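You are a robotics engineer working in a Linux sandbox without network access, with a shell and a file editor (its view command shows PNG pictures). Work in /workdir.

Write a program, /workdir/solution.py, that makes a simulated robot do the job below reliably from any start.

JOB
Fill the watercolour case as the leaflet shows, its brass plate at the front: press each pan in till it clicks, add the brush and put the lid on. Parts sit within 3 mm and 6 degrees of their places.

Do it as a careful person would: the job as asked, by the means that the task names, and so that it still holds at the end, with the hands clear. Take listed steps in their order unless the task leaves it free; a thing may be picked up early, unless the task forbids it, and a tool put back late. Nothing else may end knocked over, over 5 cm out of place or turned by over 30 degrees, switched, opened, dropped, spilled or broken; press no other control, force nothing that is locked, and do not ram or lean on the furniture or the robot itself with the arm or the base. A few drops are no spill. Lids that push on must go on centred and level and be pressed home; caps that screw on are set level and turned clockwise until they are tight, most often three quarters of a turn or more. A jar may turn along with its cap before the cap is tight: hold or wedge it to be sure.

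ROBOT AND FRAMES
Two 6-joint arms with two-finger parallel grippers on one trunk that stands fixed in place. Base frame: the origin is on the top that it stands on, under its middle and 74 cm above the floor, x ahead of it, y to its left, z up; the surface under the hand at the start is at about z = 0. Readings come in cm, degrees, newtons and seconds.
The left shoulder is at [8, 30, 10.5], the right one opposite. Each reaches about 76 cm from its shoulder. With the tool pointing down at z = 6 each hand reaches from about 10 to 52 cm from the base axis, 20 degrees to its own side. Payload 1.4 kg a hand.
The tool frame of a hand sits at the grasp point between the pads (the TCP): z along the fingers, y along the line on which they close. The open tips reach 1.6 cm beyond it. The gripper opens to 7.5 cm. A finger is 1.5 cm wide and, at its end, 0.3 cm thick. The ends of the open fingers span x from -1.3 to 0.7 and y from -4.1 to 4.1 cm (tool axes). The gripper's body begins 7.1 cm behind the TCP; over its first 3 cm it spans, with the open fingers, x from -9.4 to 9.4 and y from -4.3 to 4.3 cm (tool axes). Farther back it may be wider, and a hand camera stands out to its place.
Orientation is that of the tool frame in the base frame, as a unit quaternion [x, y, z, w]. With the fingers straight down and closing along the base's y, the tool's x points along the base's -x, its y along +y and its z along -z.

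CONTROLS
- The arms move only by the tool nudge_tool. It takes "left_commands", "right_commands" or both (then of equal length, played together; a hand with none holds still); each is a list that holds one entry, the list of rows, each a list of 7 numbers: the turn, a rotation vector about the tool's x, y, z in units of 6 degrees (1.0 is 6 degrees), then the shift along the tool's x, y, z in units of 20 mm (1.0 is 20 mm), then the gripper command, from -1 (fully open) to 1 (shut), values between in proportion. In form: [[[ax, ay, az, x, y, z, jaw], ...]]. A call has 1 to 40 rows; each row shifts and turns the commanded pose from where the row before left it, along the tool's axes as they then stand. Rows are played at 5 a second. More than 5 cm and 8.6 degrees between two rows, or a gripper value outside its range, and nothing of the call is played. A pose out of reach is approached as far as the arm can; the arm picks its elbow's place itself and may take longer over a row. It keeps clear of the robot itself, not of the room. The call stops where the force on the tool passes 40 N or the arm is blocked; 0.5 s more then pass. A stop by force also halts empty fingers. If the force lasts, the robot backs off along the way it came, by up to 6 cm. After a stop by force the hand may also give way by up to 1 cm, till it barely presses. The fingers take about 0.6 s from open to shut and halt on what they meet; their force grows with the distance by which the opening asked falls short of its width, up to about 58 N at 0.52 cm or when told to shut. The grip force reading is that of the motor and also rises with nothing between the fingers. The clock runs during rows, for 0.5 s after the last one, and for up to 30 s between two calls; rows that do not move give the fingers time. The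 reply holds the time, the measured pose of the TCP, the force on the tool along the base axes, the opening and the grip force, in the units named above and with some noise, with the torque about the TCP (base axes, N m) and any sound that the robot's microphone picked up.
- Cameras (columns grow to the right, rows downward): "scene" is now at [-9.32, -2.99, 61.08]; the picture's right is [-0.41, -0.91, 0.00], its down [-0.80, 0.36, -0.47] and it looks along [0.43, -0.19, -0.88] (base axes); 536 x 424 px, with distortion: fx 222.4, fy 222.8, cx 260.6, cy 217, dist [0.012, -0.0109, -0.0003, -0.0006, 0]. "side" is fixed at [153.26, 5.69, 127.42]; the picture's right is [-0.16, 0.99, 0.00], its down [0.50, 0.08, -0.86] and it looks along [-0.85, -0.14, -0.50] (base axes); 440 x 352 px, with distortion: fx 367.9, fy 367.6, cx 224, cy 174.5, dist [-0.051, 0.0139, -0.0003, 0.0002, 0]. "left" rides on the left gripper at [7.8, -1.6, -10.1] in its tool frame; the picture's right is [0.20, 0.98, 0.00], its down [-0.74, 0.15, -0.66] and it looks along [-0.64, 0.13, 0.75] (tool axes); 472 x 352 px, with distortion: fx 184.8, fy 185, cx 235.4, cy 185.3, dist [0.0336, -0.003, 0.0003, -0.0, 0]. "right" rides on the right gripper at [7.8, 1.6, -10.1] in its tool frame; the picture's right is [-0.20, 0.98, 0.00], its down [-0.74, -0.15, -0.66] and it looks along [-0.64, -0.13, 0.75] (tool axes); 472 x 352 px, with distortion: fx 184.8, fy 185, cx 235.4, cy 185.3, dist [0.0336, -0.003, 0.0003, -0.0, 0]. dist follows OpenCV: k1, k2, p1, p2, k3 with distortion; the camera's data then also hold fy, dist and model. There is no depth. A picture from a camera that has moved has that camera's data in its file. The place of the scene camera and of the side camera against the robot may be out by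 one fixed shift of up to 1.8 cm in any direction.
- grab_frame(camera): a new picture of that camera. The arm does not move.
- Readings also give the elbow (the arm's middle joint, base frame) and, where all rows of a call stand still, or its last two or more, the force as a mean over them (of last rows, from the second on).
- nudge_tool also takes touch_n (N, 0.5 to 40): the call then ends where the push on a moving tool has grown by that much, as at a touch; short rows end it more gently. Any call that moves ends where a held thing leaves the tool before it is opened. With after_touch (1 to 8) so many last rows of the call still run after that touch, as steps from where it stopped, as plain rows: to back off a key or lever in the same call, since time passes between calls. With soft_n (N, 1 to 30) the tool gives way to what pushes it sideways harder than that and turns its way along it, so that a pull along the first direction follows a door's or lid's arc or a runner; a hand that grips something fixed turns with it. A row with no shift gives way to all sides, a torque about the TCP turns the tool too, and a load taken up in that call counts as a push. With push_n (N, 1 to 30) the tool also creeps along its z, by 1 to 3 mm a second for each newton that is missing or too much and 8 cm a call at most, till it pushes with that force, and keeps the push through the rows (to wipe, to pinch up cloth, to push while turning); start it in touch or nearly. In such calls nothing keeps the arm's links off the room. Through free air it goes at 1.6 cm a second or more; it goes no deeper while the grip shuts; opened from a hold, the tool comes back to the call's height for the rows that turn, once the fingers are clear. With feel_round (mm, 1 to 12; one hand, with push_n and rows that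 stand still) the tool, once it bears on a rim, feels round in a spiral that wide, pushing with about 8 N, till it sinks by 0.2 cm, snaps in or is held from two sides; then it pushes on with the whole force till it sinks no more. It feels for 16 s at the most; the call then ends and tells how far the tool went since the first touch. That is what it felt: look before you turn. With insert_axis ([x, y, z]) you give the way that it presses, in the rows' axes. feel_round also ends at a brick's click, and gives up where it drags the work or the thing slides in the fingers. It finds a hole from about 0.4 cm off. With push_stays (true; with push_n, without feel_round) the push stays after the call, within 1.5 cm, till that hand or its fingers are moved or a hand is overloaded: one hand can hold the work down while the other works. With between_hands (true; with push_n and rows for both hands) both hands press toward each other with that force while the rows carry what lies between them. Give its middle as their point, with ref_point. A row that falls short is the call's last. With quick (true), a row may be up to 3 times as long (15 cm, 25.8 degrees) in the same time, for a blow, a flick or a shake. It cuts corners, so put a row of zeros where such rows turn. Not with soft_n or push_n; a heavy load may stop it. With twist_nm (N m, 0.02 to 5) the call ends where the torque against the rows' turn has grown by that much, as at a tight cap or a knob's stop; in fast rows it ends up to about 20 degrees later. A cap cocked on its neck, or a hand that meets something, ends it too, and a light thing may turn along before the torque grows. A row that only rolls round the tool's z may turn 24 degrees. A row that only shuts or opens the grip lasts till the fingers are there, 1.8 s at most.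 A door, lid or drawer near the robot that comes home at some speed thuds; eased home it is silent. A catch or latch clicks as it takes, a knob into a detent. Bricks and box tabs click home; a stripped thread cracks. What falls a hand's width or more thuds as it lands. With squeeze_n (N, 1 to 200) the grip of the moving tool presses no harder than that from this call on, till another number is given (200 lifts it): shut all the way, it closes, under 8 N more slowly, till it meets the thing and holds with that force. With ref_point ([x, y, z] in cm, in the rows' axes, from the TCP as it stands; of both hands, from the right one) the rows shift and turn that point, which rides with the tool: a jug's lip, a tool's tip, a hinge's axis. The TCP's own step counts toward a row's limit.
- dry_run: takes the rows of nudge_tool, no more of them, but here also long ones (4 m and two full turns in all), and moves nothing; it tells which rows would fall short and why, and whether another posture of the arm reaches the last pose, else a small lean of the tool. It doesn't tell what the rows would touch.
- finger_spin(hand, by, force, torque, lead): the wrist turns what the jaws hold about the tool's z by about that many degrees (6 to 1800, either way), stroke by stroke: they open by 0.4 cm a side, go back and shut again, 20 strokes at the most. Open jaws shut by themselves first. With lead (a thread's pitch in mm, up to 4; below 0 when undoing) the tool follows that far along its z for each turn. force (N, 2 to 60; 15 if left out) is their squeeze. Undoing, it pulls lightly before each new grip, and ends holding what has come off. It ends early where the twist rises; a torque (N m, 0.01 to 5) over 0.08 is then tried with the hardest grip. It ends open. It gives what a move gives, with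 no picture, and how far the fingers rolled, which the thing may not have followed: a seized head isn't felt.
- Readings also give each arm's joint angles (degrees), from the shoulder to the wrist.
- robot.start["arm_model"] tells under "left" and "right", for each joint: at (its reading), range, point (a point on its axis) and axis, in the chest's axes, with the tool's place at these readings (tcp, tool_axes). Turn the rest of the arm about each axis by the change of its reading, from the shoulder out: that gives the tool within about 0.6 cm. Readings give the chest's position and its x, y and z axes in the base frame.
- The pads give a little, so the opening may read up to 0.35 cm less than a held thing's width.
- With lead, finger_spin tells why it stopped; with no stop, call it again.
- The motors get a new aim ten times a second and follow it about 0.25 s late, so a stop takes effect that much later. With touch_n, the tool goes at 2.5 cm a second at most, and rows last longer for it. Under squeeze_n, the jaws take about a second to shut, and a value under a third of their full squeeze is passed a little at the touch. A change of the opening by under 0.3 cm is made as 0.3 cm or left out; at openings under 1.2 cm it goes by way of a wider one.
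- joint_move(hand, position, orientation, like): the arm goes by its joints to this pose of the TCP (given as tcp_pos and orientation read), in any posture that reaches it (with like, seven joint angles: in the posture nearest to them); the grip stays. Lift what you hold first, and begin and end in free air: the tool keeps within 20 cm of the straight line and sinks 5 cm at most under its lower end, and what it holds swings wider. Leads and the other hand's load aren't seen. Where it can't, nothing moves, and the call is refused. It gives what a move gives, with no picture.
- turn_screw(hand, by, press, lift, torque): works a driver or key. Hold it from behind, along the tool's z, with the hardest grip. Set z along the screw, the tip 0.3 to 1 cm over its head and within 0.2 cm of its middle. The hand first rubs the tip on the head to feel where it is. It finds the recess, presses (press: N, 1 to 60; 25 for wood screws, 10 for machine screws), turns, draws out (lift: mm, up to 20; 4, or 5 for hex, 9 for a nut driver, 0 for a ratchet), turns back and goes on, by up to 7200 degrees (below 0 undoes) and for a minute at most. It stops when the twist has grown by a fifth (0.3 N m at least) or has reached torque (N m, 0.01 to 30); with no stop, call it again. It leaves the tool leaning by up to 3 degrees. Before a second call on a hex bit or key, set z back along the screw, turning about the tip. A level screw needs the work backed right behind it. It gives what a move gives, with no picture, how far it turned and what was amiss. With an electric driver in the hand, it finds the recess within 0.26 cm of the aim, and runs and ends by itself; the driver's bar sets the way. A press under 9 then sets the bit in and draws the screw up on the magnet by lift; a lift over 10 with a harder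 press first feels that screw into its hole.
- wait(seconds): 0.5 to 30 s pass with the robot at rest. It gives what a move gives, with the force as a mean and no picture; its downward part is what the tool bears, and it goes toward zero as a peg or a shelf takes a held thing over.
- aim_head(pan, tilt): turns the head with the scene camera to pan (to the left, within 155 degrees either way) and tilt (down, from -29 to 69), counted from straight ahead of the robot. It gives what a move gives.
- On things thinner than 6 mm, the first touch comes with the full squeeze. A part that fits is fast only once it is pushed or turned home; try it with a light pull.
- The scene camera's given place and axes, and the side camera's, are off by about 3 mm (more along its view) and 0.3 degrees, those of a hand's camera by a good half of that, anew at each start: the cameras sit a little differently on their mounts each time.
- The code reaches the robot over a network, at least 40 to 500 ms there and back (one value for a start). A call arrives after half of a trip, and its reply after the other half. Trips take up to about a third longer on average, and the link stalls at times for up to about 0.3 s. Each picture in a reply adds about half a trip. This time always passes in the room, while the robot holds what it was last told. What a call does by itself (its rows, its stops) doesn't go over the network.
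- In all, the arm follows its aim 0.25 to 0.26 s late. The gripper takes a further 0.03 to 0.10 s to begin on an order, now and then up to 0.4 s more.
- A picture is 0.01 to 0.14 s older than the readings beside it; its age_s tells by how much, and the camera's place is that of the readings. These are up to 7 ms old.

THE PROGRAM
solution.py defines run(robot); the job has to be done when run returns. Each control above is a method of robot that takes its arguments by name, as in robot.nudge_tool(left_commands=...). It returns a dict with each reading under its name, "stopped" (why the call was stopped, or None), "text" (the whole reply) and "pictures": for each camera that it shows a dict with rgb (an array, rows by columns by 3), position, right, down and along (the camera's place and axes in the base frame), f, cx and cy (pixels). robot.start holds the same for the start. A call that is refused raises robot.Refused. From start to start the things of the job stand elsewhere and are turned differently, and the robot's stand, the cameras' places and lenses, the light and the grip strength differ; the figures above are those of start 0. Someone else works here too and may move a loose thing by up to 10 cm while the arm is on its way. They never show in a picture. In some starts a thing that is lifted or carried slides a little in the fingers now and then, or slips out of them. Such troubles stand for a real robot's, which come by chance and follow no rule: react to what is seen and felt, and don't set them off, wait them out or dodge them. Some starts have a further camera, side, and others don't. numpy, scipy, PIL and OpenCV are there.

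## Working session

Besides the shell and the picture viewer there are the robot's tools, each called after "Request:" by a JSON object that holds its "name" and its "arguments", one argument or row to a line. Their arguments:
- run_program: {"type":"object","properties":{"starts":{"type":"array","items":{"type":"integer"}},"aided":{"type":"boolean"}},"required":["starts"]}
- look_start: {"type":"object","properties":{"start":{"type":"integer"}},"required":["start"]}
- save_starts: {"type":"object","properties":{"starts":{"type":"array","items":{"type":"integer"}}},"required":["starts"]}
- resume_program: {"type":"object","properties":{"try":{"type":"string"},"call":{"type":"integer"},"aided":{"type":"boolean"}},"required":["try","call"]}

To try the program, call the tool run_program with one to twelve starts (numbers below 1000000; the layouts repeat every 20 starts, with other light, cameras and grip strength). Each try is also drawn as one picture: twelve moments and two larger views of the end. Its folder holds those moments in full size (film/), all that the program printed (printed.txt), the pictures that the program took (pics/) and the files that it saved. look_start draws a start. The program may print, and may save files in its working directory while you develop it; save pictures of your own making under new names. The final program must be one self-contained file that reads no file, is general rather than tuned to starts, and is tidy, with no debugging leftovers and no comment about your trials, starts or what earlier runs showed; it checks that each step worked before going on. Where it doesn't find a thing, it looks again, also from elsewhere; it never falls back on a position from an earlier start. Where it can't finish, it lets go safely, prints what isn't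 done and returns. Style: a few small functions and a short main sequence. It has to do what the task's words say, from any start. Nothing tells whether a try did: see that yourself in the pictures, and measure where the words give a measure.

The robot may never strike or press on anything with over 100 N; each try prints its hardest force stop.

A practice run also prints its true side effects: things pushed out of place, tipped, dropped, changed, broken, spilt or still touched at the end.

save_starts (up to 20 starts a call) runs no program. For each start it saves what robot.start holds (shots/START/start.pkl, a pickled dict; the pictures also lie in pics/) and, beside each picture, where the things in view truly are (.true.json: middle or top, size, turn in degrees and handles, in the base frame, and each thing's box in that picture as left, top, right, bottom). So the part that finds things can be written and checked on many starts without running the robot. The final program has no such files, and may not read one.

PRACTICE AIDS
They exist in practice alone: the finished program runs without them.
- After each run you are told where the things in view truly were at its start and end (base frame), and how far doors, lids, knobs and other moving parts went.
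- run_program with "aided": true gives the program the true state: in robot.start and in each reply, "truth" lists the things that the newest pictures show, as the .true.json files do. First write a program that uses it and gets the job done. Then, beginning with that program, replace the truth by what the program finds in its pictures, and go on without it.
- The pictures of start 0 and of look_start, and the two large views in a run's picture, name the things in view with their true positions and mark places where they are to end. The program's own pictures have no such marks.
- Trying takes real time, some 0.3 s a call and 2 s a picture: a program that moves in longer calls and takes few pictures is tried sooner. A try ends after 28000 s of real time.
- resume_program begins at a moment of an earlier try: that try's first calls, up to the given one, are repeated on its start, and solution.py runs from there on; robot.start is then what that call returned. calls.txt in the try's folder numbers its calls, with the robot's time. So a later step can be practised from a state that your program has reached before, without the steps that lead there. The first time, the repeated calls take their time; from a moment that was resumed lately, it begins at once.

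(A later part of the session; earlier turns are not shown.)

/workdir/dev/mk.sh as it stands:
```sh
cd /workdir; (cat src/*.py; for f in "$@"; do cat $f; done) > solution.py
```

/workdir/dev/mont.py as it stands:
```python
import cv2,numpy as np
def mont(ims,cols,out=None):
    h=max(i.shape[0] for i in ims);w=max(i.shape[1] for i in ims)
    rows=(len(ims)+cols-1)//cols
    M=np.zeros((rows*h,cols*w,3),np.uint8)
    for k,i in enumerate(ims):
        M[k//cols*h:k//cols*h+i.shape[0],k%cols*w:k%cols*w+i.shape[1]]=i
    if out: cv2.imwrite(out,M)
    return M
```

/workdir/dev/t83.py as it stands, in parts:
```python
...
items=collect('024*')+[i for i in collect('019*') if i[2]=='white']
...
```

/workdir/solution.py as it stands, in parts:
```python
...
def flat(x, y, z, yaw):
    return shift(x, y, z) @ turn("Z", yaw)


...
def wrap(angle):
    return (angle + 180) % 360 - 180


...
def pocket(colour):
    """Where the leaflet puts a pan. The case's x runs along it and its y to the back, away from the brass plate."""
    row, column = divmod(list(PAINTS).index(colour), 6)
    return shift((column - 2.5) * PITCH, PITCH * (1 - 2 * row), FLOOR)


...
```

View /workdir/view/t98.png

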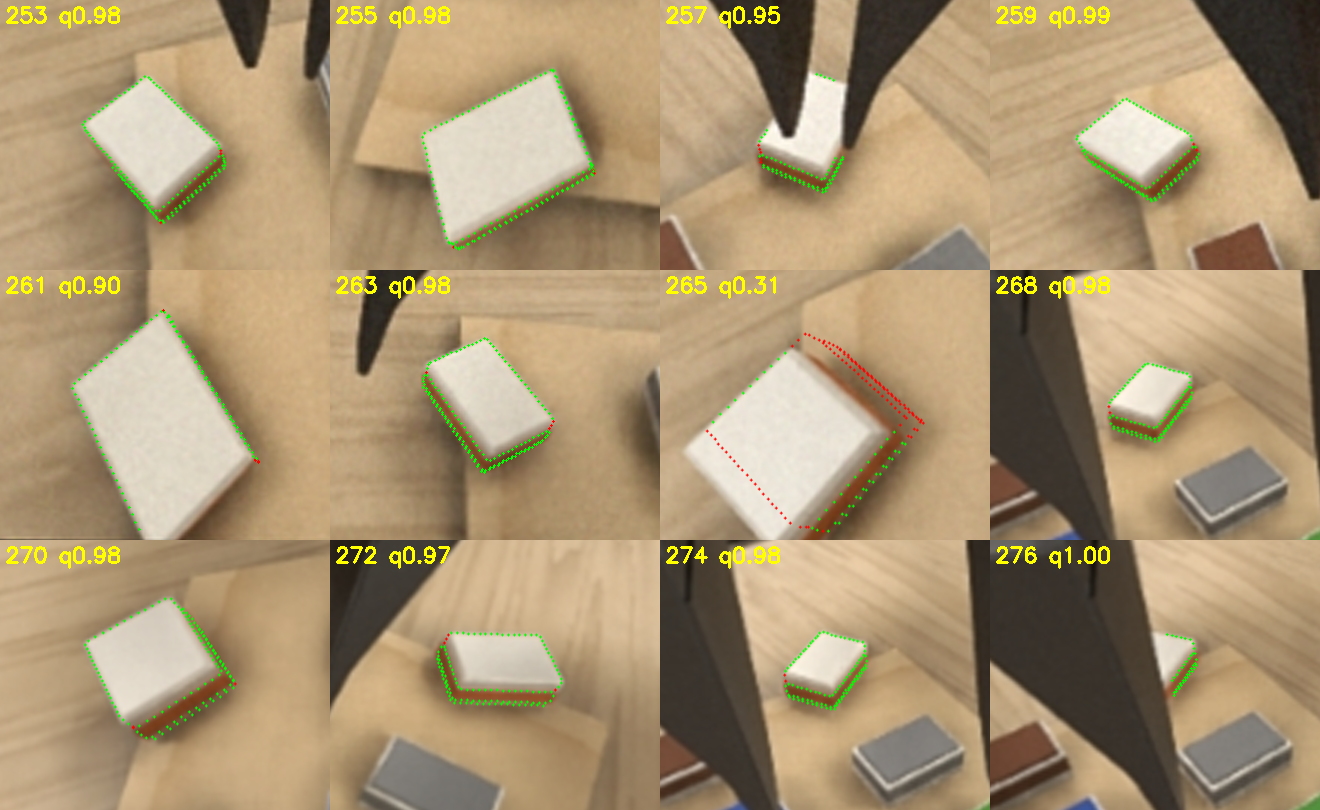

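```bash
cd /workdir; sh dev/mk.sh; wc -l solution.py; awk 'length>128{print FILENAME": "FNR": "length}' solution.py; python -m pyflakes solution.py 2>&1 | head; grep -n "open(\|pickle\|truth\|SPY\|DEBUG" solution.py; diff /tmp/solution_v6.py solution.py; head -30 solution.py
```

```text
1386 solution.py
python3.13: No module named pyflakes
557a558
>         self.crowded = False                  # whether the other arm has been in its way
608a610
>         self.crowded |= "meet the other arm" in reply["text"]
762a765
>         self.put_off = {}    # the pans that failed, and where they were last let go
1037c1040
<     if arm is bench.right and apart(pan, bench.left.home) < (21 if bench.mishaps else 18):
---
>     if arm is bench.right and apart(pan, bench.left.home) < (21 if bench.mishaps and arm.crowded else 18):
1166a1170
>     bench.strays = bench.strays or bench.put_off.get(colour, [])
1203c1207,1208
<         return list(PAINTS).index(colour) // 3, not pan_grips(bench, bench.right, colour, bench.pans.get(colour, bench.case))
---
>         at_once = pan_grips(bench, bench.right, colour, bench.pans.get(colour, bench.case))
>         return colour in bench.put_off, list(PAINTS).index(colour) // 3, not at_once
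1352,1353c1357,1365
<     for _ in range(len(PAINTS) + 4):
<         attempt(add_pan, bench, next_pan(bench))
---
>     """A pan that fails gets another turn when the others are out of its way."""
>     for _ in range(len(PAINTS) + 6):
>         colour = next_pan(bench)
>         try:
>             attempt(add_pan, bench, colour)
>         except Trouble:
>             if colour in bench.put_off or len(bench.put_off) == 2:
>                 raise
>             bench.put_off[colour], bench.right.clicked = bench.strays, False
"""Fills the watercolour case as its leaflet shows: twelve pans, then the brush, then the lid.

Things are modelled as coloured boxes. The head camera finds them roughly; the hand cameras fit
the models to their edges, which also tells how far the arm's readings are out. Lengths are in cm,
angles in degrees, and a pose is a 4 x 4 matrix.
"""
import itertools
from contextlib import suppress
from functools import partial

import cv2
import numpy as np
from numpy.linalg import inv, norm
from scipy import ndimage
from scipy.optimize import linear_sum_assignment
from scipy.spatial.transform import Rotation


class Trouble(Exception):
    """A step did not work."""


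# ---------------------------------------------------------------- poses

def pose(position=(0, 0, 0), rotation=np.eye(3)):
    matrix = np.eye(4)
    matrix[:3, :3], matrix[:3, 3] = rotation, position
    return matrix
```

Request:
{"name": "run_program", "arguments": {
  "starts": [130,131,132,133,134,135,136,137,138,139,140]
}}

```text
start 130: the program ran to its end; ended at 775 s after 523 calls; force stops 0; side effects: none; picture: runs/039_start130/film.png
truly, at the start (base frame, cm): watercolour case middle [31.8, -16.6, 1.9], turned -94.0 degrees; round watercolour brush middle [30.8, -55.2, 2.2], turned -91.0 degrees; clear case lid middle [30.9, -42.5, 2.7], turned -1.0 degrees; teal watercolour pan middle [25.9, 23.9, 1.9], turned -89.0 degrees; red watercolour pan middle [26.0, 17.9, 1.9], turned -89.0 degrees; black watercolour pan middle [26.1, 11.9, 1.9], turned -89.0 degrees; yellow watercolour pan middle [26.3, 5.9, 1.9], turned -89.0 degrees; brown watercolour pan middle [34.3, 24.1, 1.9], turned -89.0 degrees; blue watercolour pan middle [34.5, 18.1, 1.9], turned -89.0 degrees; white watercolour pan middle [34.6, 12.1, 1.9], turned -89.0 degrees; purple watercolour pan middle [34.8, 6.1, 1.9], turned -89.0 degrees; orange watercolour pan middle [42.8, 24.3, 1.9], turned -89.0 degrees; grey watercolour pan middle [43.0, 18.3, 1.9], turned -89.0 degrees; green watercolour pan middle [43.1, 12.3, 1.9], turned -89.0 degrees; pink watercolour pan middle [43.3, 6.3, 1.9], turned -89.0 degrees; paint pan board middle [34.6, 15.1, 0.5], turned -89.0 degrees
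truly, at the end (base frame, cm): watercolour case middle [31.8, -16.6, 1.9], turned -94.0 degrees; round watercolour brush middle [31.8, -16.7, 2.7], turned 175.0 degrees; clear case lid middle [31.9, -16.7, 5.0], turned 86.0 degrees; teal watercolour pan middle [28.5, -10.7, 2.2], turned -94.0 degrees; red watercolour pan middle [35.5, -18.8, 2.2], turned -94.0 degrees; black watercolour pan middle [27.4, -25.8, 2.2], turned -95.0 degrees; yellow watercolour pan middle [36.1, -11.2, 2.2], turned -94.0 degrees; brown watercolour pan middle [27.9, -18.2, 2.2], turned -94.0 degrees; blue watercolour pan middle [28.8, -6.9, 2.2], turned -94.0 degrees; white watercolour pan middle [36.4, -7.4, 2.2], turned -94.0 degrees; purple watercolour pan middle [35.0, -26.4, 2.2], turned -94.0 degrees; orange watercolour pan middle [35.8, -15.0, 2.2], turned -94.0 degrees; grey watercolour pan middle [27.7, -22.0, 2.2], turned -94.0 degrees; green watercolour pan middle [28.2, -14.4, 2.2], turned -94.0 degrees; pink watercolour pan middle [35.2, -22.6, 2.2], turned -94.0 degrees; lid rest board middle [30.9, -45.3, 1.1], turned -91.0 degrees
Done: the pans are clicked in, the brush is in and the lid is on.

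start 131: the program ran to its end; ended at 779 s after 526 calls; force stops 0; side effects: none; picture: runs/039_start131/film.png
truly, at the start (base frame, cm): watercolour case middle [30.4, -13.5, 1.9], turned -163.0 degrees; round watercolour brush middle [26.5, -53.9, 2.2], turned -112.0 degrees; clear case lid middle [31.2, -42.2, 2.7], turned -22.0 degrees; teal watercolour pan middle [27.0, 22.5, 1.9], turned -90.0 degrees; red watercolour pan middle [27.0, 16.5, 1.9], turned -90.0 degrees; black watercolour pan middle [27.0, 10.5, 1.9], turned -90.0 degrees; yellow watercolour pan middle [27.0, 4.5, 1.9], turned -90.0 degrees; brown watercolour pan middle [36.9, 23.8, 1.9], turned -97.0 degrees; blue watercolour pan middle [34.7, 16.0, 1.9], turned 44.0 degrees; white watercolour pan middle [35.5, 10.5, 1.9], turned -90.0 degrees; purple watercolour pan middle [35.5, 4.5, 1.9], turned -90.0 degrees; orange watercolour pan middle [44.0, 22.5, 1.9], turned -90.0 degrees; grey watercolour pan middle [44.0, 16.5, 1.9], turned -90.0 degrees; green watercolour pan middle [44.0, 10.5, 1.9], turned -90.0 degrees; pink watercolour pan middle [44.0, 4.5, 1.9], turned -90.0 degrees; paint pan board middle [35.5, 13.5, 0.5], turned -90.0 degrees
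truly, at the end (base frame, cm): watercolour case middle [29.0, -13.6, 1.9], turned -89.0 degrees; round watercolour brush middle [29.1, -13.6, 2.7], turned -179.0 degrees; clear case lid middle [29.0, -13.5, 5.0], turned 91.0 degrees; teal watercolour pan middle [25.2, -8.0, 2.2], turned -88.0 degrees; red watercolour pan middle [32.9, -15.4, 2.2], turned -89.0 degrees; black watercolour pan middle [25.5, -23.2, 2.2], turned -89.0 degrees; yellow watercolour pan middle [32.8, -7.8, 2.2], turned -89.0 degrees; brown watercolour pan middle [25.3, -15.6, 2.2], turned -88.0 degrees; blue watercolour pan middle [25.1, -4.2, 2.2], turned 92.0 degrees; white watercolour pan middle [32.7, -4.0, 2.2], turned -89.0 degrees; purple watercolour pan middle [33.1, -23.0, 2.2], turned -89.0 degrees; orange watercolour pan middle [32.9, -11.6, 2.2], turned -89.0 degrees; grey watercolour pan middle [25.4, -19.4, 2.2], turned -89.0 degrees; green watercolour pan middle [25.3, -11.8, 2.2], turned -89.0 degrees; pink watercolour pan middle [33.0, -19.2, 2.2], turned -89.0 degrees; lid rest board middle [30.1, -44.8, 1.1], turned -112.0 degrees
Mishap: the case is not where it was.
Mishap: stopped in row 6 (right hand): the held thing left the tool; the commanded pose is now the measured one.
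Done: the pans are clicked in, the brush is in and the lid is on.

start 132: the program ran to its end; ended at 670 s after 454 calls; force stops 0; side effects: none; picture: runs/039_start132/film.png
truly, at the start (base frame, cm): watercolour case middle [28.8, -27.9, 1.9], turned 10.0 degrees; round watercolour brush middle [35.3, -67.1, 2.2], turned -83.0 degrees; clear case lid middle [33.7, -54.6, 2.7], turned 7.0 degrees; teal watercolour pan middle [24.9, 11.3, 1.9], turned -87.0 degrees; red watercolour pan middle [26.8, 5.2, 1.9], turned 25.0 degrees; black watercolour pan middle [25.5, -0.7, 1.9], turned -87.0 degrees; yellow watercolour pan middle [25.9, -6.7, 1.9], turned -87.0 degrees; brown watercolour pan middle [33.4, 11.7, 1.9], turned -87.0 degrees; blue watercolour pan middle [33.7, 5.8, 1.9], turned -87.0 degrees; white watercolour pan middle [34.0, -0.2, 1.9], turned -87.0 degrees; purple watercolour pan middle [34.4, -6.2, 1.9], turned -87.0 degrees; orange watercolour pan middle [42.3, 13.9, 1.9], turned -96.0 degrees; grey watercolour pan middle [42.2, 6.2, 1.9], turned -87.0 degrees; green watercolour pan middle [42.5, 0.2, 1.9], turned -87.0 degrees; pink watercolour pan middle [42.8, -5.8, 1.9], turned -87.0 degrees; watercolour case leaflet middle [61.7, -23.5, 13.3], turned -88.0 degrees
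truly, at the end (base frame, cm): watercolour case middle [30.2, -27.6, 1.9], turned -92.0 degrees; round watercolour brush middle [30.2, -27.7, 2.7], turned 178.0 degrees; clear case lid middle [30.3, -27.7, 5.0], turned 88.0 degrees; teal watercolour pan middle [26.6, -21.8, 2.2], turned -92.0 degrees; red watercolour pan middle [34.0, -29.7, 2.2], turned 88.0 degrees; black watercolour pan middle [26.1, -37.0, 2.2], turned -92.0 degrees; yellow watercolour pan middle [34.2, -22.1, 2.2], turned -92.0 degrees; brown watercolour pan middle [26.4, -29.4, 2.2], turned -92.0 degrees; blue watercolour pan middle [26.8, -18.0, 2.2], turned -92.0 degrees; white watercolour pan middle [34.4, -18.3, 2.2], turned -92.0 degrees; purple watercolour pan middle [33.7, -37.2, 2.2], turned -92.0 degrees; orange watercolour pan middle [34.1, -25.9, 2.2], turned -92.0 degrees; grey watercolour pan middle [26.2, -33.2, 2.2], turned -92.0 degrees; green watercolour pan middle [26.5, -25.6, 2.2], turned -92.0 degrees; pink watercolour pan middle [33.8, -33.5, 2.2], turned -92.0 degrees; lid rest board middle [34.1, -57.4, 1.1], turned -83.0 degrees
Done: the pans are clicked in, the brush is in and the lid is on.

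start 133: the program ran to its end; ended at 731 s after 495 calls; force stops 0; side effects: none; picture: runs/039_start133/film.png
truly, at the start (base frame, cm): watercolour case middle [27.5, -20.3, 1.9], turned -164.0 degrees; round watercolour brush middle [33.9, -57.1, 2.2], turned -90.0 degrees; clear case lid middle [33.8, -44.4, 2.7], turned 0.0 degrees; teal watercolour pan middle [27.0, 19.0, 1.9], turned -90.0 degrees; red watercolour pan middle [28.3, 12.8, 1.9], turned 66.0 degrees; black watercolour pan middle [26.9, 7.0, 1.9], turned -90.0 degrees; yellow watercolour pan middle [26.9, 1.0, 1.9], turned -90.0 degrees; brown watercolour pan middle [35.5, 19.0, 1.9], turned -90.0 degrees; blue watercolour pan middle [35.4, 13.0, 1.9], turned -90.0 degrees; white watercolour pan middle [35.4, 7.0, 1.9], turned -90.0 degrees; purple watercolour pan middle [35.4, 1.0, 1.9], turned -90.0 degrees; orange watercolour pan middle [44.0, 18.9, 1.9], turned -90.0 degrees; grey watercolour pan middle [43.9, 12.9, 1.9], turned -90.0 degrees; green watercolour pan middle [43.9, 6.9, 1.9], turned -90.0 degrees; pink watercolour pan middle [42.3, 1.7, 1.9], turned 7.0 degrees; watercolour case leaflet middle [59.6, -25.8, 13.3], turned -91.0 degrees
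truly, at the end (base frame, cm): watercolour case middle [26.3, -18.6, 1.9], turned -90.0 degrees; round watercolour brush middle [26.4, -18.6, 2.7], turned -180.0 degrees; clear case lid middle [26.4, -18.7, 5.0], turned 90.0 degrees; teal watercolour pan middle [22.5, -12.9, 2.2], turned -90.0 degrees; red watercolour pan middle [30.2, -20.5, 2.2], turned 90.0 degrees; black watercolour pan middle [22.6, -28.1, 2.2], turned -90.0 degrees; yellow watercolour pan middle [30.1, -12.9, 2.2], turned -90.0 degrees; brown watercolour pan middle [22.6, -20.5, 2.2], turned -89.0 degrees; blue watercolour pan middle [22.5, -9.1, 2.2], turned -90.0 degrees; white watercolour pan middle [30.1, -9.1, 2.2], turned -89.0 degrees; purple watercolour pan middle [30.2, -28.1, 2.2], turned -90.0 degrees; orange watercolour pan middle [30.1, -16.7, 2.2], turned -90.0 degrees; grey watercolour pan middle [22.6, -24.3, 2.2], turned -90.0 degrees; green watercolour pan middle [22.5, -16.7, 2.2], turned -90.0 degrees; pink watercolour pan middle [30.2, -24.3, 2.2], turned 91.0 degrees; lid rest board middle [33.8, -47.2, 1.1], turned -90.0 degrees
Done: the pans are clicked in, the brush is in and the lid is on.

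start 134: the program ran to its end; ended at 773 s after 463 calls; force stops 0; side effects: none; picture: runs/039_start134/film.png
truly, at the start (base frame, cm): watercolour case middle [25.7, -26.0, 1.9], turned -96.0 degrees; round watercolour brush middle [19.3, -64.0, 2.2], turned -94.0 degrees; clear case lid middle [20.2, -51.3, 2.7], turned -4.0 degrees; teal watercolour pan middle [16.0, 12.7, 1.9], turned -88.0 degrees; red watercolour pan middle [16.2, 6.7, 1.9], turned -88.0 degrees; black watercolour pan middle [16.4, 0.7, 1.9], turned -88.0 degrees; yellow watercolour pan middle [16.7, -5.3, 1.9], turned -88.0 degrees; brown watercolour pan middle [24.5, 13.0, 1.9], turned -88.0 degrees; blue watercolour pan middle [23.8, 6.2, 1.9], turned 1.0 degrees; white watercolour pan middle [24.9, 1.1, 1.9], turned -88.0 degrees; purple watercolour pan middle [25.2, -4.9, 1.9], turned -88.0 degrees; orange watercolour pan middle [32.9, 13.4, 1.9], turned -88.0 degrees; grey watercolour pan middle [33.2, 7.4, 1.9], turned -88.0 degrees; green watercolour pan middle [33.4, 1.4, 1.9], turned -88.0 degrees; pink watercolour pan middle [33.7, -4.6, 1.9], turned -88.0 degrees; watercolour case leaflet middle [51.4, -23.4, 13.3], turned -88.0 degrees
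truly, at the end (base frame, cm): watercolour case middle [25.8, -26.0, 1.9], turned -96.0 degrees; round watercolour brush middle [25.8, -26.0, 2.7], turned 174.0 degrees; clear case lid middle [25.8, -25.9, 5.0], turned 84.0 degrees; teal watercolour pan middle [22.6, -19.9, 2.2], turned -96.0 degrees; red watercolour pan middle [29.4, -28.2, 2.2], turned -96.0 degrees; black watercolour pan middle [21.1, -35.0, 2.2], turned -96.0 degrees; yellow watercolour pan middle [30.2, -20.7, 2.2], turned -96.0 degrees; brown watercolour pan middle [21.9, -27.5, 2.2], turned -96.0 degrees; blue watercolour pan middle [23.0, -16.1, 2.2], turned 85.0 degrees; white watercolour pan middle [30.6, -16.9, 2.2], turned -96.0 degrees; purple watercolour pan middle [28.7, -35.8, 2.2], turned -96.0 degrees; orange watercolour pan middle [29.8, -24.5, 2.2], turned -96.0 degrees; grey watercolour pan middle [21.5, -31.3, 2.2], turned -96.0 degrees; green watercolour pan middle [22.2, -23.7, 2.2], turned -96.0 degrees; pink watercolour pan middle [29.1, -32.0, 2.2], turned -96.0 degrees; lid rest board middle [20.0, -54.1, 1.1], turned -94.0 degrees
Mishap: the lid is not home.
Done: the pans are clicked in, the brush is in and the lid is on.

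start 135: the program ran to its end; ended at 819 s after 457 calls; force stops 0; side effects: none; picture: runs/039_start135/film.png
truly, at the start (base frame, cm): watercolour case middle [30.0, -19.2, 1.9], turned -158.0 degrees; round watercolour brush middle [29.8, -58.9, 2.2], turned -105.0 degrees; clear case lid middle [33.0, -46.6, 2.7], turned -15.0 degrees; teal watercolour pan middle [25.1, 16.3, 1.9], turned -89.0 degrees; red watercolour pan middle [25.2, 10.3, 1.9], turned -89.0 degrees; black watercolour pan middle [25.4, 4.3, 1.9], turned -89.0 degrees; yellow watercolour pan middle [25.5, -1.7, 1.9], turned -89.0 degrees; brown watercolour pan middle [32.7, 18.5, 1.9], turned 155.0 degrees; blue watercolour pan middle [33.7, 10.5, 1.9], turned -89.0 degrees; white watercolour pan middle [33.9, 4.5, 1.9], turned -89.0 degrees; purple watercolour pan middle [34.0, -1.5, 1.9], turned -89.0 degrees; orange watercolour pan middle [42.1, 16.7, 1.9], turned -89.0 degrees; grey watercolour pan middle [42.2, 10.7, 1.9], turned -89.0 degrees; green watercolour pan middle [42.4, 4.7, 1.9], turned -89.0 degrees; pink watercolour pan middle [42.5, -1.3, 1.9], turned -89.0 degrees; watercolour case leaflet middle [60.7, -17.5, 13.3], turned -91.0 degrees
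truly, at the end (base frame, cm): watercolour case middle [29.0, -19.8, 1.9], turned -91.0 degrees; round watercolour brush middle [29.0, -19.7, 2.7], turned 179.0 degrees; clear case lid middle [29.1, -19.8, 5.0], turned 89.0 degrees; teal watercolour pan middle [25.3, -14.0, 2.2], turned -91.0 degrees; red watercolour pan middle [32.8, -21.7, 2.2], turned -91.0 degrees; black watercolour pan middle [25.1, -29.2, 2.2], turned -91.0 degrees; yellow watercolour pan middle [32.9, -14.1, 2.2], turned -91.0 degrees; brown watercolour pan middle [25.2, -21.6, 2.2], turned 89.0 degrees; blue watercolour pan middle [25.4, -10.2, 2.2], turned -91.0 degrees; white watercolour pan middle [33.0, -10.3, 2.2], turned -91.0 degrees; purple watercolour pan middle [32.7, -29.3, 2.2], turned -91.0 degrees; orange watercolour pan middle [32.9, -17.9, 2.2], turned -90.0 degrees; grey watercolour pan middle [25.2, -25.4, 2.2], turned -91.0 degrees; green watercolour pan middle [25.3, -17.8, 2.2], turned -91.0 degrees; pink watercolour pan middle [32.8, -25.5, 2.2], turned -91.0 degrees; lid rest board middle [32.3, -49.4, 1.1], turned -105.0 degrees
Mishap: the green pan is not where it was.
Done: the pans are clicked in, the brush is in and the lid is on.

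start 136: the program ran to its end; ended at 688 s after 440 calls; force stops 0; side effects: none; picture: runs/039_start136/film.png
truly, at the start (base frame, cm): watercolour case middle [22.9, -20.1, 1.9], turned -98.0 degrees; round watercolour brush middle [18.3, -61.3, 2.2], turned -108.0 degrees; clear case lid middle [22.1, -49.2, 2.7], turned -18.0 degrees; teal watercolour pan middle [16.7, 19.5, 1.9], turned -97.0 degrees; red watercolour pan middle [16.0, 13.6, 1.9], turned -97.0 degrees; black watercolour pan middle [15.3, 7.6, 1.9], turned -97.0 degrees; yellow watercolour pan middle [15.4, 2.3, 1.9], turned 68.0 degrees; brown watercolour pan middle [25.1, 18.5, 1.9], turned -97.0 degrees; blue watercolour pan middle [24.4, 12.5, 1.9], turned -97.0 degrees; white watercolour pan middle [23.7, 6.6, 1.9], turned -97.0 degrees; purple watercolour pan middle [23.0, 0.6, 1.9], turned -97.0 degrees; orange watercolour pan middle [33.6, 17.5, 1.9], turned -97.0 degrees; grey watercolour pan middle [32.9, 11.5, 1.9], turned -97.0 degrees; green watercolour pan middle [32.1, 5.6, 1.9], turned -97.0 degrees; pink watercolour pan middle [31.4, -0.4, 1.9], turned -97.0 degrees; watercolour case leaflet middle [50.7, -20.0, 13.3], turned -90.0 degrees
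truly, at the end (base frame, cm): watercolour case middle [26.8, -25.2, 1.9], turned -103.0 degrees; round watercolour brush middle [26.8, -25.2, 2.7], turned 167.0 degrees; clear case lid middle [27.0, -25.3, 5.0], turned 77.0 degrees; teal watercolour pan middle [24.5, -18.8, 2.2], turned -104.0 degrees; red watercolour pan middle [30.2, -27.9, 2.2], turned -103.0 degrees; black watercolour pan middle [21.0, -33.5, 2.2], turned -104.0 degrees; yellow watercolour pan middle [31.9, -20.5, 2.2], turned 77.0 degrees; brown watercolour pan middle [22.8, -26.2, 2.2], turned -103.0 degrees; blue watercolour pan middle [25.4, -15.1, 2.2], turned -103.0 degrees; white watercolour pan middle [32.8, -16.8, 2.2], turned -103.0 degrees; purple watercolour pan middle [28.4, -35.3, 2.2], turned -104.0 degrees; orange watercolour pan middle [31.0, -24.2, 2.2], turned 77.0 degrees; grey watercolour pan middle [21.9, -29.8, 2.2], turned -104.0 degrees; green watercolour pan middle [23.7, -22.5, 2.2], turned -103.0 degrees; pink watercolour pan middle [29.3, -31.6, 2.2], turned -103.0 degrees; lid rest board middle [21.3, -51.9, 1.1], turned -108.0 degrees
Mishap: the case is not where it was.
Done: the pans are clicked in, the brush is in and the lid is on.

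start 137: the program ran to its end; ended at 781 s after 472 calls; force stops 0; side effects: none; picture: runs/039_start137/film.png
truly, at the start (base frame, cm): watercolour case middle [29.4, -26.9, 1.9], turned 178.0 degrees; round watercolour brush middle [31.0, -62.7, 2.2], turned -101.0 degrees; clear case lid middle [33.5, -50.3, 2.7], turned -11.0 degrees; teal watercolour pan middle [25.6, 13.1, 1.9], turned -90.0 degrees; red watercolour pan middle [25.7, 7.1, 1.9], turned -90.0 degrees; black watercolour pan middle [25.7, 1.1, 1.9], turned -90.0 degrees; yellow watercolour pan middle [26.9, -6.0, 1.9], turned 51.0 degrees; brown watercolour pan middle [34.1, 13.1, 1.9], turned -90.0 degrees; blue watercolour pan middle [34.2, 7.1, 1.9], turned -90.0 degrees; white watercolour pan middle [34.2, 1.1, 1.9], turned -90.0 degrees; purple watercolour pan middle [35.6, -4.6, 1.9], turned 94.0 degrees; orange watercolour pan middle [40.8, 14.5, 1.9], turned -96.0 degrees; grey watercolour pan middle [42.7, 7.2, 1.9], turned -90.0 degrees; green watercolour pan middle [42.7, 1.2, 1.9], turned -90.0 degrees; pink watercolour pan middle [42.7, -4.8, 1.9], turned -90.0 degrees; paint pan board middle [34.2, 4.1, 0.5], turned -90.0 degrees
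truly, at the end (base frame, cm): watercolour case middle [28.7, -24.0, 1.9], turned -90.0 degrees; round watercolour brush middle [28.7, -24.1, 2.7], turned -180.0 degrees; clear case lid middle [28.7, -24.0, 5.0], turned 90.0 degrees; teal watercolour pan middle [24.9, -18.3, 2.2], turned -90.0 degrees; red watercolour pan middle [32.5, -25.9, 2.2], turned -90.0 degrees; black watercolour pan middle [25.0, -33.5, 2.2], turned -90.0 degrees; yellow watercolour pan middle [32.5, -18.3, 2.2], turned 90.0 degrees; brown watercolour pan middle [24.9, -25.9, 2.2], turned -90.0 degrees; blue watercolour pan middle [24.9, -14.5, 2.2], turned -90.0 degrees; white watercolour pan middle [32.5, -14.5, 2.2], turned -90.0 degrees; purple watercolour pan middle [32.6, -33.5, 2.2], turned 90.0 degrees; orange watercolour pan middle [32.5, -22.1, 2.2], turned -90.0 degrees; grey watercolour pan middle [25.0, -29.7, 2.2], turned -90.0 degrees; green watercolour pan middle [24.9, -22.1, 2.2], turned -90.0 degrees; pink watercolour pan middle [32.6, -29.7, 2.2], turned -90.0 degrees; lid rest board middle [32.9, -53.1, 1.1], turned -101.0 degrees
Done: the pans are clicked in, the brush is in and the lid is on.

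start 138: the program ran to its end; ended at 812 s after 568 calls; force stops 0; side effects: none; picture: runs/039_start138/film.png
truly, at the start (base frame, cm): watercolour case middle [29.1, -9.7, 1.9], turned -91.0 degrees; round watercolour brush middle [34.0, -48.2, 2.2], turned -84.0 degrees; clear case lid middle [32.7, -35.6, 2.7], turned 6.0 degrees; teal watercolour pan middle [26.1, 28.9, 1.9], turned -17.0 degrees; red watercolour pan middle [24.7, 23.0, 1.9], turned -88.0 degrees; black watercolour pan middle [24.9, 17.0, 1.9], turned -88.0 degrees; yellow watercolour pan middle [25.1, 11.0, 1.9], turned -88.0 degrees; brown watercolour pan middle [33.0, 29.3, 1.9], turned -88.0 degrees; blue watercolour pan middle [33.2, 23.3, 1.9], turned -88.0 degrees; white watercolour pan middle [33.4, 17.3, 1.9], turned -88.0 degrees; purple watercolour pan middle [33.6, 11.3, 1.9], turned -88.0 degrees; orange watercolour pan middle [41.5, 29.6, 1.9], turned -88.0 degrees; grey watercolour pan middle [41.7, 23.6, 1.9], turned -88.0 degrees; green watercolour pan middle [41.9, 17.6, 1.9], turned -88.0 degrees; pink watercolour pan middle [42.1, 11.6, 1.9], turned -88.0 degrees; paint pan board middle [33.3, 20.3, 0.5], turned -88.0 degrees
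truly, at the end (base frame, cm): watercolour case middle [27.6, -10.3, 1.9], turned -82.0 degrees; round watercolour brush middle [27.8, -10.4, 2.7], turned -172.0 degrees; clear case lid middle [27.8, -10.4, 5.0], turned 98.0 degrees; teal watercolour pan middle [23.1, -5.2, 2.2], turned -82.0 degrees; red watercolour pan middle [31.7, -11.6, 2.2], turned -82.0 degrees; black watercolour pan middle [25.3, -20.2, 2.2], turned -82.0 degrees; yellow watercolour pan middle [30.7, -4.1, 2.2], turned -82.0 degrees; brown watercolour pan middle [24.2, -12.7, 2.2], turned -82.0 degrees; blue watercolour pan middle [22.6, -1.4, 2.2], turned -82.0 degrees; white watercolour pan middle [30.1, -0.3, 2.2], turned -82.0 degrees; purple watercolour pan middle [32.8, -19.2, 2.2], turned -82.0 degrees; orange watercolour pan middle [31.2, -7.9, 2.2], turned -82.0 degrees; grey watercolour pan middle [24.7, -16.5, 2.2], turned -82.0 degrees; green watercolour pan middle [23.7, -8.9, 2.2], turned -82.0 degrees; pink watercolour pan middle [32.3, -15.4, 2.2], turned -82.0 degrees; paint pan board middle [33.3, 20.3, 0.5], turned -88.0 degrees
Done: the pans are clicked in, the brush is in and the lid is on.

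start 139: the program ran to its end; ended at 731 s after 487 calls; force stops 0; side effects: none; picture: runs/039_start139/film.png
truly, at the start (base frame, cm): watercolour case middle [33.4, -20.2, 1.9], turned -79.0 degrees; round watercolour brush middle [29.2, -58.9, 2.2], turned -94.0 degrees; clear case lid middle [30.1, -46.3, 2.7], turned -4.0 degrees; teal watercolour pan middle [21.9, 20.6, 1.9], turned 71.0 degrees; red watercolour pan middle [24.6, 13.1, 1.9], turned -83.0 degrees; black watercolour pan middle [25.4, 7.1, 1.9], turned -83.0 degrees; yellow watercolour pan middle [26.1, 1.2, 1.9], turned -83.0 degrees; brown watercolour pan middle [32.4, 20.1, 1.9], turned -83.0 degrees; blue watercolour pan middle [33.1, 14.1, 1.9], turned -83.0 degrees; white watercolour pan middle [33.8, 8.2, 1.9], turned -83.0 degrees; purple watercolour pan middle [34.5, 2.2, 1.9], turned -83.0 degrees; orange watercolour pan middle [39.9, 22.1, 1.9], turned 84.0 degrees; grey watercolour pan middle [41.5, 15.1, 1.9], turned -83.0 degrees; green watercolour pan middle [42.2, 9.2, 1.9], turned -83.0 degrees; pink watercolour pan middle [43.0, 3.2, 1.9], turned -83.0 degrees; paint pan board middle [33.4, 11.1, 0.5], turned -83.0 degrees
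truly, at the end (base frame, cm): watercolour case middle [33.4, -20.2, 1.9], turned -79.0 degrees; round watercolour brush middle [33.5, -20.2, 2.7], turned -169.0 degrees; clear case lid middle [33.5, -20.3, 5.0], turned 101.0 degrees; teal watercolour pan middle [28.7, -15.3, 2.2], turned 101.0 degrees; red watercolour pan middle [37.5, -21.4, 2.2], turned -80.0 degrees; black watercolour pan middle [31.5, -30.2, 2.2], turned -79.0 degrees; yellow watercolour pan middle [36.1, -13.9, 2.2], turned -79.0 degrees; brown watercolour pan middle [30.1, -22.8, 2.2], turned -80.0 degrees; blue watercolour pan middle [28.0, -11.6, 2.2], turned -79.0 degrees; white watercolour pan middle [35.4, -10.2, 2.2], turned -79.0 degrees; purple watercolour pan middle [38.9, -28.8, 2.2], turned -79.0 degrees; orange watercolour pan middle [36.8, -17.6, 2.2], turned 101.0 degrees; grey watercolour pan middle [30.8, -26.5, 2.2], turned -80.0 degrees; green watercolour pan middle [29.4, -19.0, 2.2], turned -79.0 degrees; pink watercolour pan middle [38.2, -25.1, 2.2], turned -80.0 degrees; lid rest board middle [29.9, -49.1, 1.1], turned -94.0 degrees
Done: the pans are clicked in, the brush is in and the lid is on.

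start 140: the program ran to its end; ended at 719 s after 489 calls; force stops 0; side effects: none; picture: runs/039_start140/film.png
truly, at the start (base frame, cm): watercolour case middle [27.8, -17.2, 1.9], turned -4.0 degrees; round watercolour brush middle [34.2, -57.7, 2.2], turned -75.0 degrees; clear case lid middle [30.9, -45.4, 2.7], turned 15.0 degrees; teal watercolour pan middle [25.8, 21.2, 1.9], turned -89.0 degrees; red watercolour pan middle [25.8, 15.2, 1.9], turned -89.0 degrees; black watercolour pan middle [25.9, 9.2, 1.9], turned -89.0 degrees; yellow watercolour pan middle [26.0, 3.2, 1.9], turned -89.0 degrees; brown watercolour pan middle [34.3, 21.3, 1.9], turned -89.0 degrees; blue watercolour pan middle [35.8, 15.6, 1.9], turned -112.0 degrees; white watercolour pan middle [34.4, 9.3, 1.9], turned -89.0 degrees; purple watercolour pan middle [34.5, 3.3, 1.9], turned -89.0 degrees; orange watercolour pan middle [42.8, 21.4, 1.9], turned -89.0 degrees; grey watercolour pan middle [42.8, 15.4, 1.9], turned -89.0 degrees; green watercolour pan middle [42.9, 9.4, 1.9], turned -89.0 degrees; pink watercolour pan middle [43.0, 3.4, 1.9], turned -89.0 degrees; paint pan board middle [34.4, 12.3, 0.5], turned -89.0 degrees
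truly, at the end (base frame, cm): watercolour case middle [28.2, -17.6, 1.9], turned -91.0 degrees; round watercolour brush middle [28.2, -17.6, 2.7], turned 180.0 degrees; clear case lid middle [28.3, -17.7, 5.0], turned 89.0 degrees; teal watercolour pan middle [24.5, -11.9, 2.2], turned -91.0 degrees; red watercolour pan middle [32.0, -19.5, 2.2], turned -91.0 degrees; black watercolour pan middle [24.4, -27.1, 2.2], turned -91.0 degrees; yellow watercolour pan middle [32.1, -11.9, 2.2], turned -90.0 degrees; brown watercolour pan middle [24.4, -19.5, 2.2], turned -90.0 degrees; blue watercolour pan middle [24.5, -8.1, 2.2], turned -90.0 degrees; white watercolour pan middle [32.1, -8.1, 2.2], turned -90.0 degrees; purple watercolour pan middle [32.0, -27.1, 2.2], turned -90.0 degrees; orange watercolour pan middle [32.1, -15.7, 2.2], turned -90.0 degrees; grey watercolour pan middle [24.4, -23.3, 2.2], turned -90.0 degrees; green watercolour pan middle [24.5, -15.7, 2.2], turned -91.0 degrees; pink watercolour pan middle [32.0, -23.3, 2.2], turned -91.0 degrees; lid rest board middle [31.6, -48.1, 1.1], turned -75.0 degrees
Done: the pans are clicked in, the brush is in and the lid is on.
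```

```bash
cd /workdir/dev; cat > t99.py <<'E'
from dv import *
names='teal red black yellow brown blue white purple orange grey green pink'.split()
D={130:"31.8 -16.6 -94 31.8 -16.7 175 31.9 -16.7 86 28.5 -10.7 35.5 -18.8 27.4 -25.8 36.1 -11.2 27.9 -18.2 28.8 -6.9 36.4 -7.4 35.0 -26.4 35.8 -15.0 27.7 -22.0 28.2 -14.4 35.2 -22.6",
131:"29.0 -13.6 -89 29.1 -13.6 -179 29.0 -13.5 91 25.2 -8.0 32.9 -15.4 25.5 -23.2 32.8 -7.8 25.3 -15.6 25.1 -4.2 32.7 -4.0 33.1 -23.0 32.9 -11.6 25.4 -19.4 25.3 -11.8 33.0 -19.2",
132:"30.2 -27.6 -92 30.2 -27.7 178 30.3 -27.7 88 26.6 -21.8 34.0 -29.7 26.1 -37.0 34.2 -22.1 26.4 -29.4 26.8 -18.0 34.4 -18.3 33.7 -37.2 34.1 -25.9 26.2 -33.2 26.5 -25.6 33.8 -33.5",
133:"26.3 -18.6 -90 26.4 -18.6 -180 26.4 -18.7 90 22.5 -12.9 30.2 -20.5 22.6 -28.1 30.1 -12.9 22.6 -20.5 22.5 -9.1 30.1 -9.1 30.2 -28.1 30.1 -16.7 22.6 -24.3 22.5 -16.7 30.2 -24.3",
134:"25.8 -26.0 -96 25.8 -26.0 174 25.8 -25.9 84 22.6 -19.9 29.4 -28.2 21.1 -35.0 30.2 -20.7 21.9 -27.5 23.0 -16.1 30.6 -16.9 28.7 -35.8 29.8 -24.5 21.5 -31.3 22.2 -23.7 29.1 -32.0",
135:"29.0 -19.8 -91 29.0 -19.7 179 29.1 -19.8 89 25.3 -14.0 32.8 -21.7 25.1 -29.2 32.9 -14.1 25.2 -21.6 25.4 -10.2 33.0 -10.3 32.7 -29.3 32.9 -17.9 25.2 -25.4 25.3 -17.8 32.8 -25.5",
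136:"26.8 -25.2 -103 26.8 -25.2 167 27.0 -25.3 77 24.5 -18.8 30.2 -27.9 21.0 -33.5 31.9 -20.5 22.8 -26.2 25.4 -15.1 32.8 -16.8 28.4 -35.3 31.0 -24.2 21.9 -29.8 23.7 -22.5 29.3 -31.6",
137:"28.7 -24.0 -90 28.7 -24.1 -180 28.7 -24.0 90 24.9 -18.3 32.5 -25.9 25.0 -33.5 32.5 -18.3 24.9 -25.9 24.9 -14.5 32.5 -14.5 32.6 -33.5 32.5 -22.1 25.0 -29.7 24.9 -22.1 32.6 -29.7",
138:"27.6 -10.3 -82 27.8 -10.4 -172 27.8 -10.4 98 23.1 -5.2 31.7 -11.6 25.3 -20.2 30.7 -4.1 24.2 -12.7 22.6 -1.4 30.1 -0.3 32.8 -19.2 31.2 -7.9 24.7 -16.5 23.7 -8.9 32.3 -15.4",
139:"33.4 -20.2 -79 33.5 -20.2 -169 33.5 -20.3 101 28.7 -15.3 37.5 -21.4 31.5 -30.2 36.1 -13.9 30.1 -22.8 28.0 -11.6 35.4 -10.2 38.9 -28.8 36.8 -17.6 30.8 -26.5 29.4 -19.0 38.2 -25.1",
140:"28.2 -17.6 -91 28.2 -17.6 180 28.3 -17.7 89 24.5 -11.9 32.0 -19.5 24.4 -27.1 32.1 -11.9 24.4 -19.5 24.5 -8.1 32.1 -8.1 32.0 -27.1 32.1 -15.7 24.4 -23.3 24.5 -15.7 32.0 -23.3"}
for s,l in D.items():
    v=np.array(l.split(),float);c=flat(*v[:2],0,v[2])
    e=[norm((c@pocket(n))[:2,3]-p) for n,p in zip(names,v[9:].reshape(-1,2))]
    print(s,'worst pan %.1f mm  brush %.1f mm %d deg  lid %.1f mm %d deg'%(10*max(e),10*norm(v[3:5]-v[:2]),wrap(v[5]-v[2]+90),10*norm(v[6:8]-v[:2]),(v[8]-v[2]+90)%180-90))
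E
python t99.py; cd ..; cmp solution.py runs/039_start130/solution.py && echo "solution.py is the file that was run"
```

```text
130 worst pan 1.5 mm  brush 1.0 mm -1 deg  lid 1.4 mm 0 deg
131 worst pan 1.4 mm  brush 1.0 mm 0 deg  lid 1.0 mm 0 deg
132 worst pan 1.0 mm  brush 1.0 mm 0 deg  lid 1.4 mm 0 deg
133 worst pan 1.0 mm  brush 1.0 mm 0 deg  lid 1.4 mm 0 deg
134 worst pan 1.3 mm  brush 0.0 mm 0 deg  lid 1.0 mm 0 deg
135 worst pan 1.2 mm  brush 1.0 mm 0 deg  lid 1.0 mm 0 deg
136 worst pan 1.8 mm  brush 0.0 mm 0 deg  lid 2.2 mm 0 deg
137 worst pan 1.0 mm  brush 1.0 mm 0 deg  lid 0.0 mm 0 deg
138 worst pan 1.5 mm  brush 2.2 mm 0 deg  lid 2.2 mm 0 deg
139 worst pan 1.4 mm  brush 1.0 mm 0 deg  lid 1.4 mm 0 deg
140 worst pan 1.8 mm  brush 0.0 mm 1 deg  lid 1.4 mm 0 deg
solution.py is the file that was run
```

View /workdir/runs/039_start131/film.png

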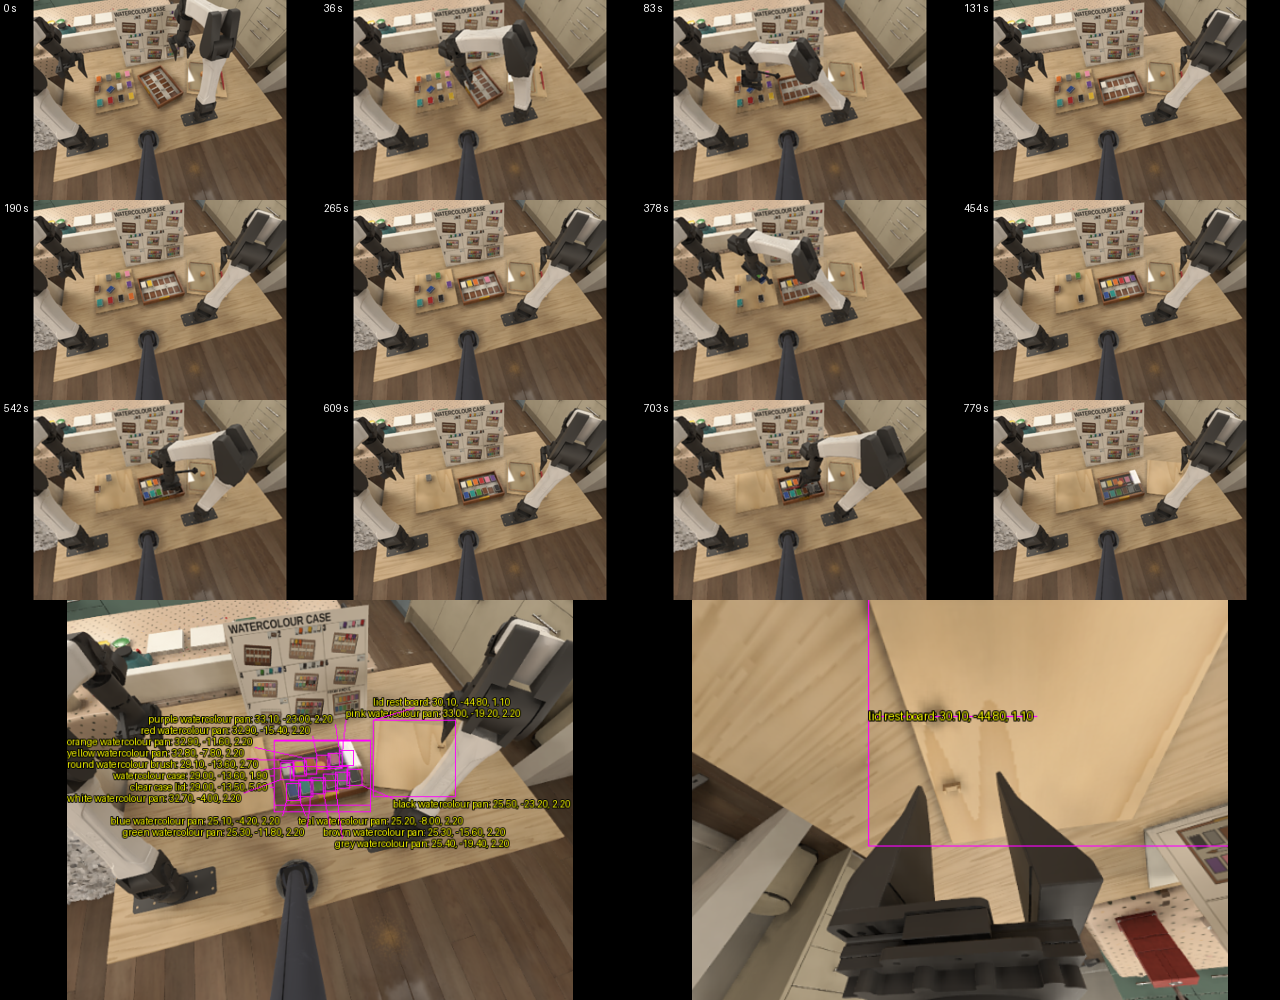

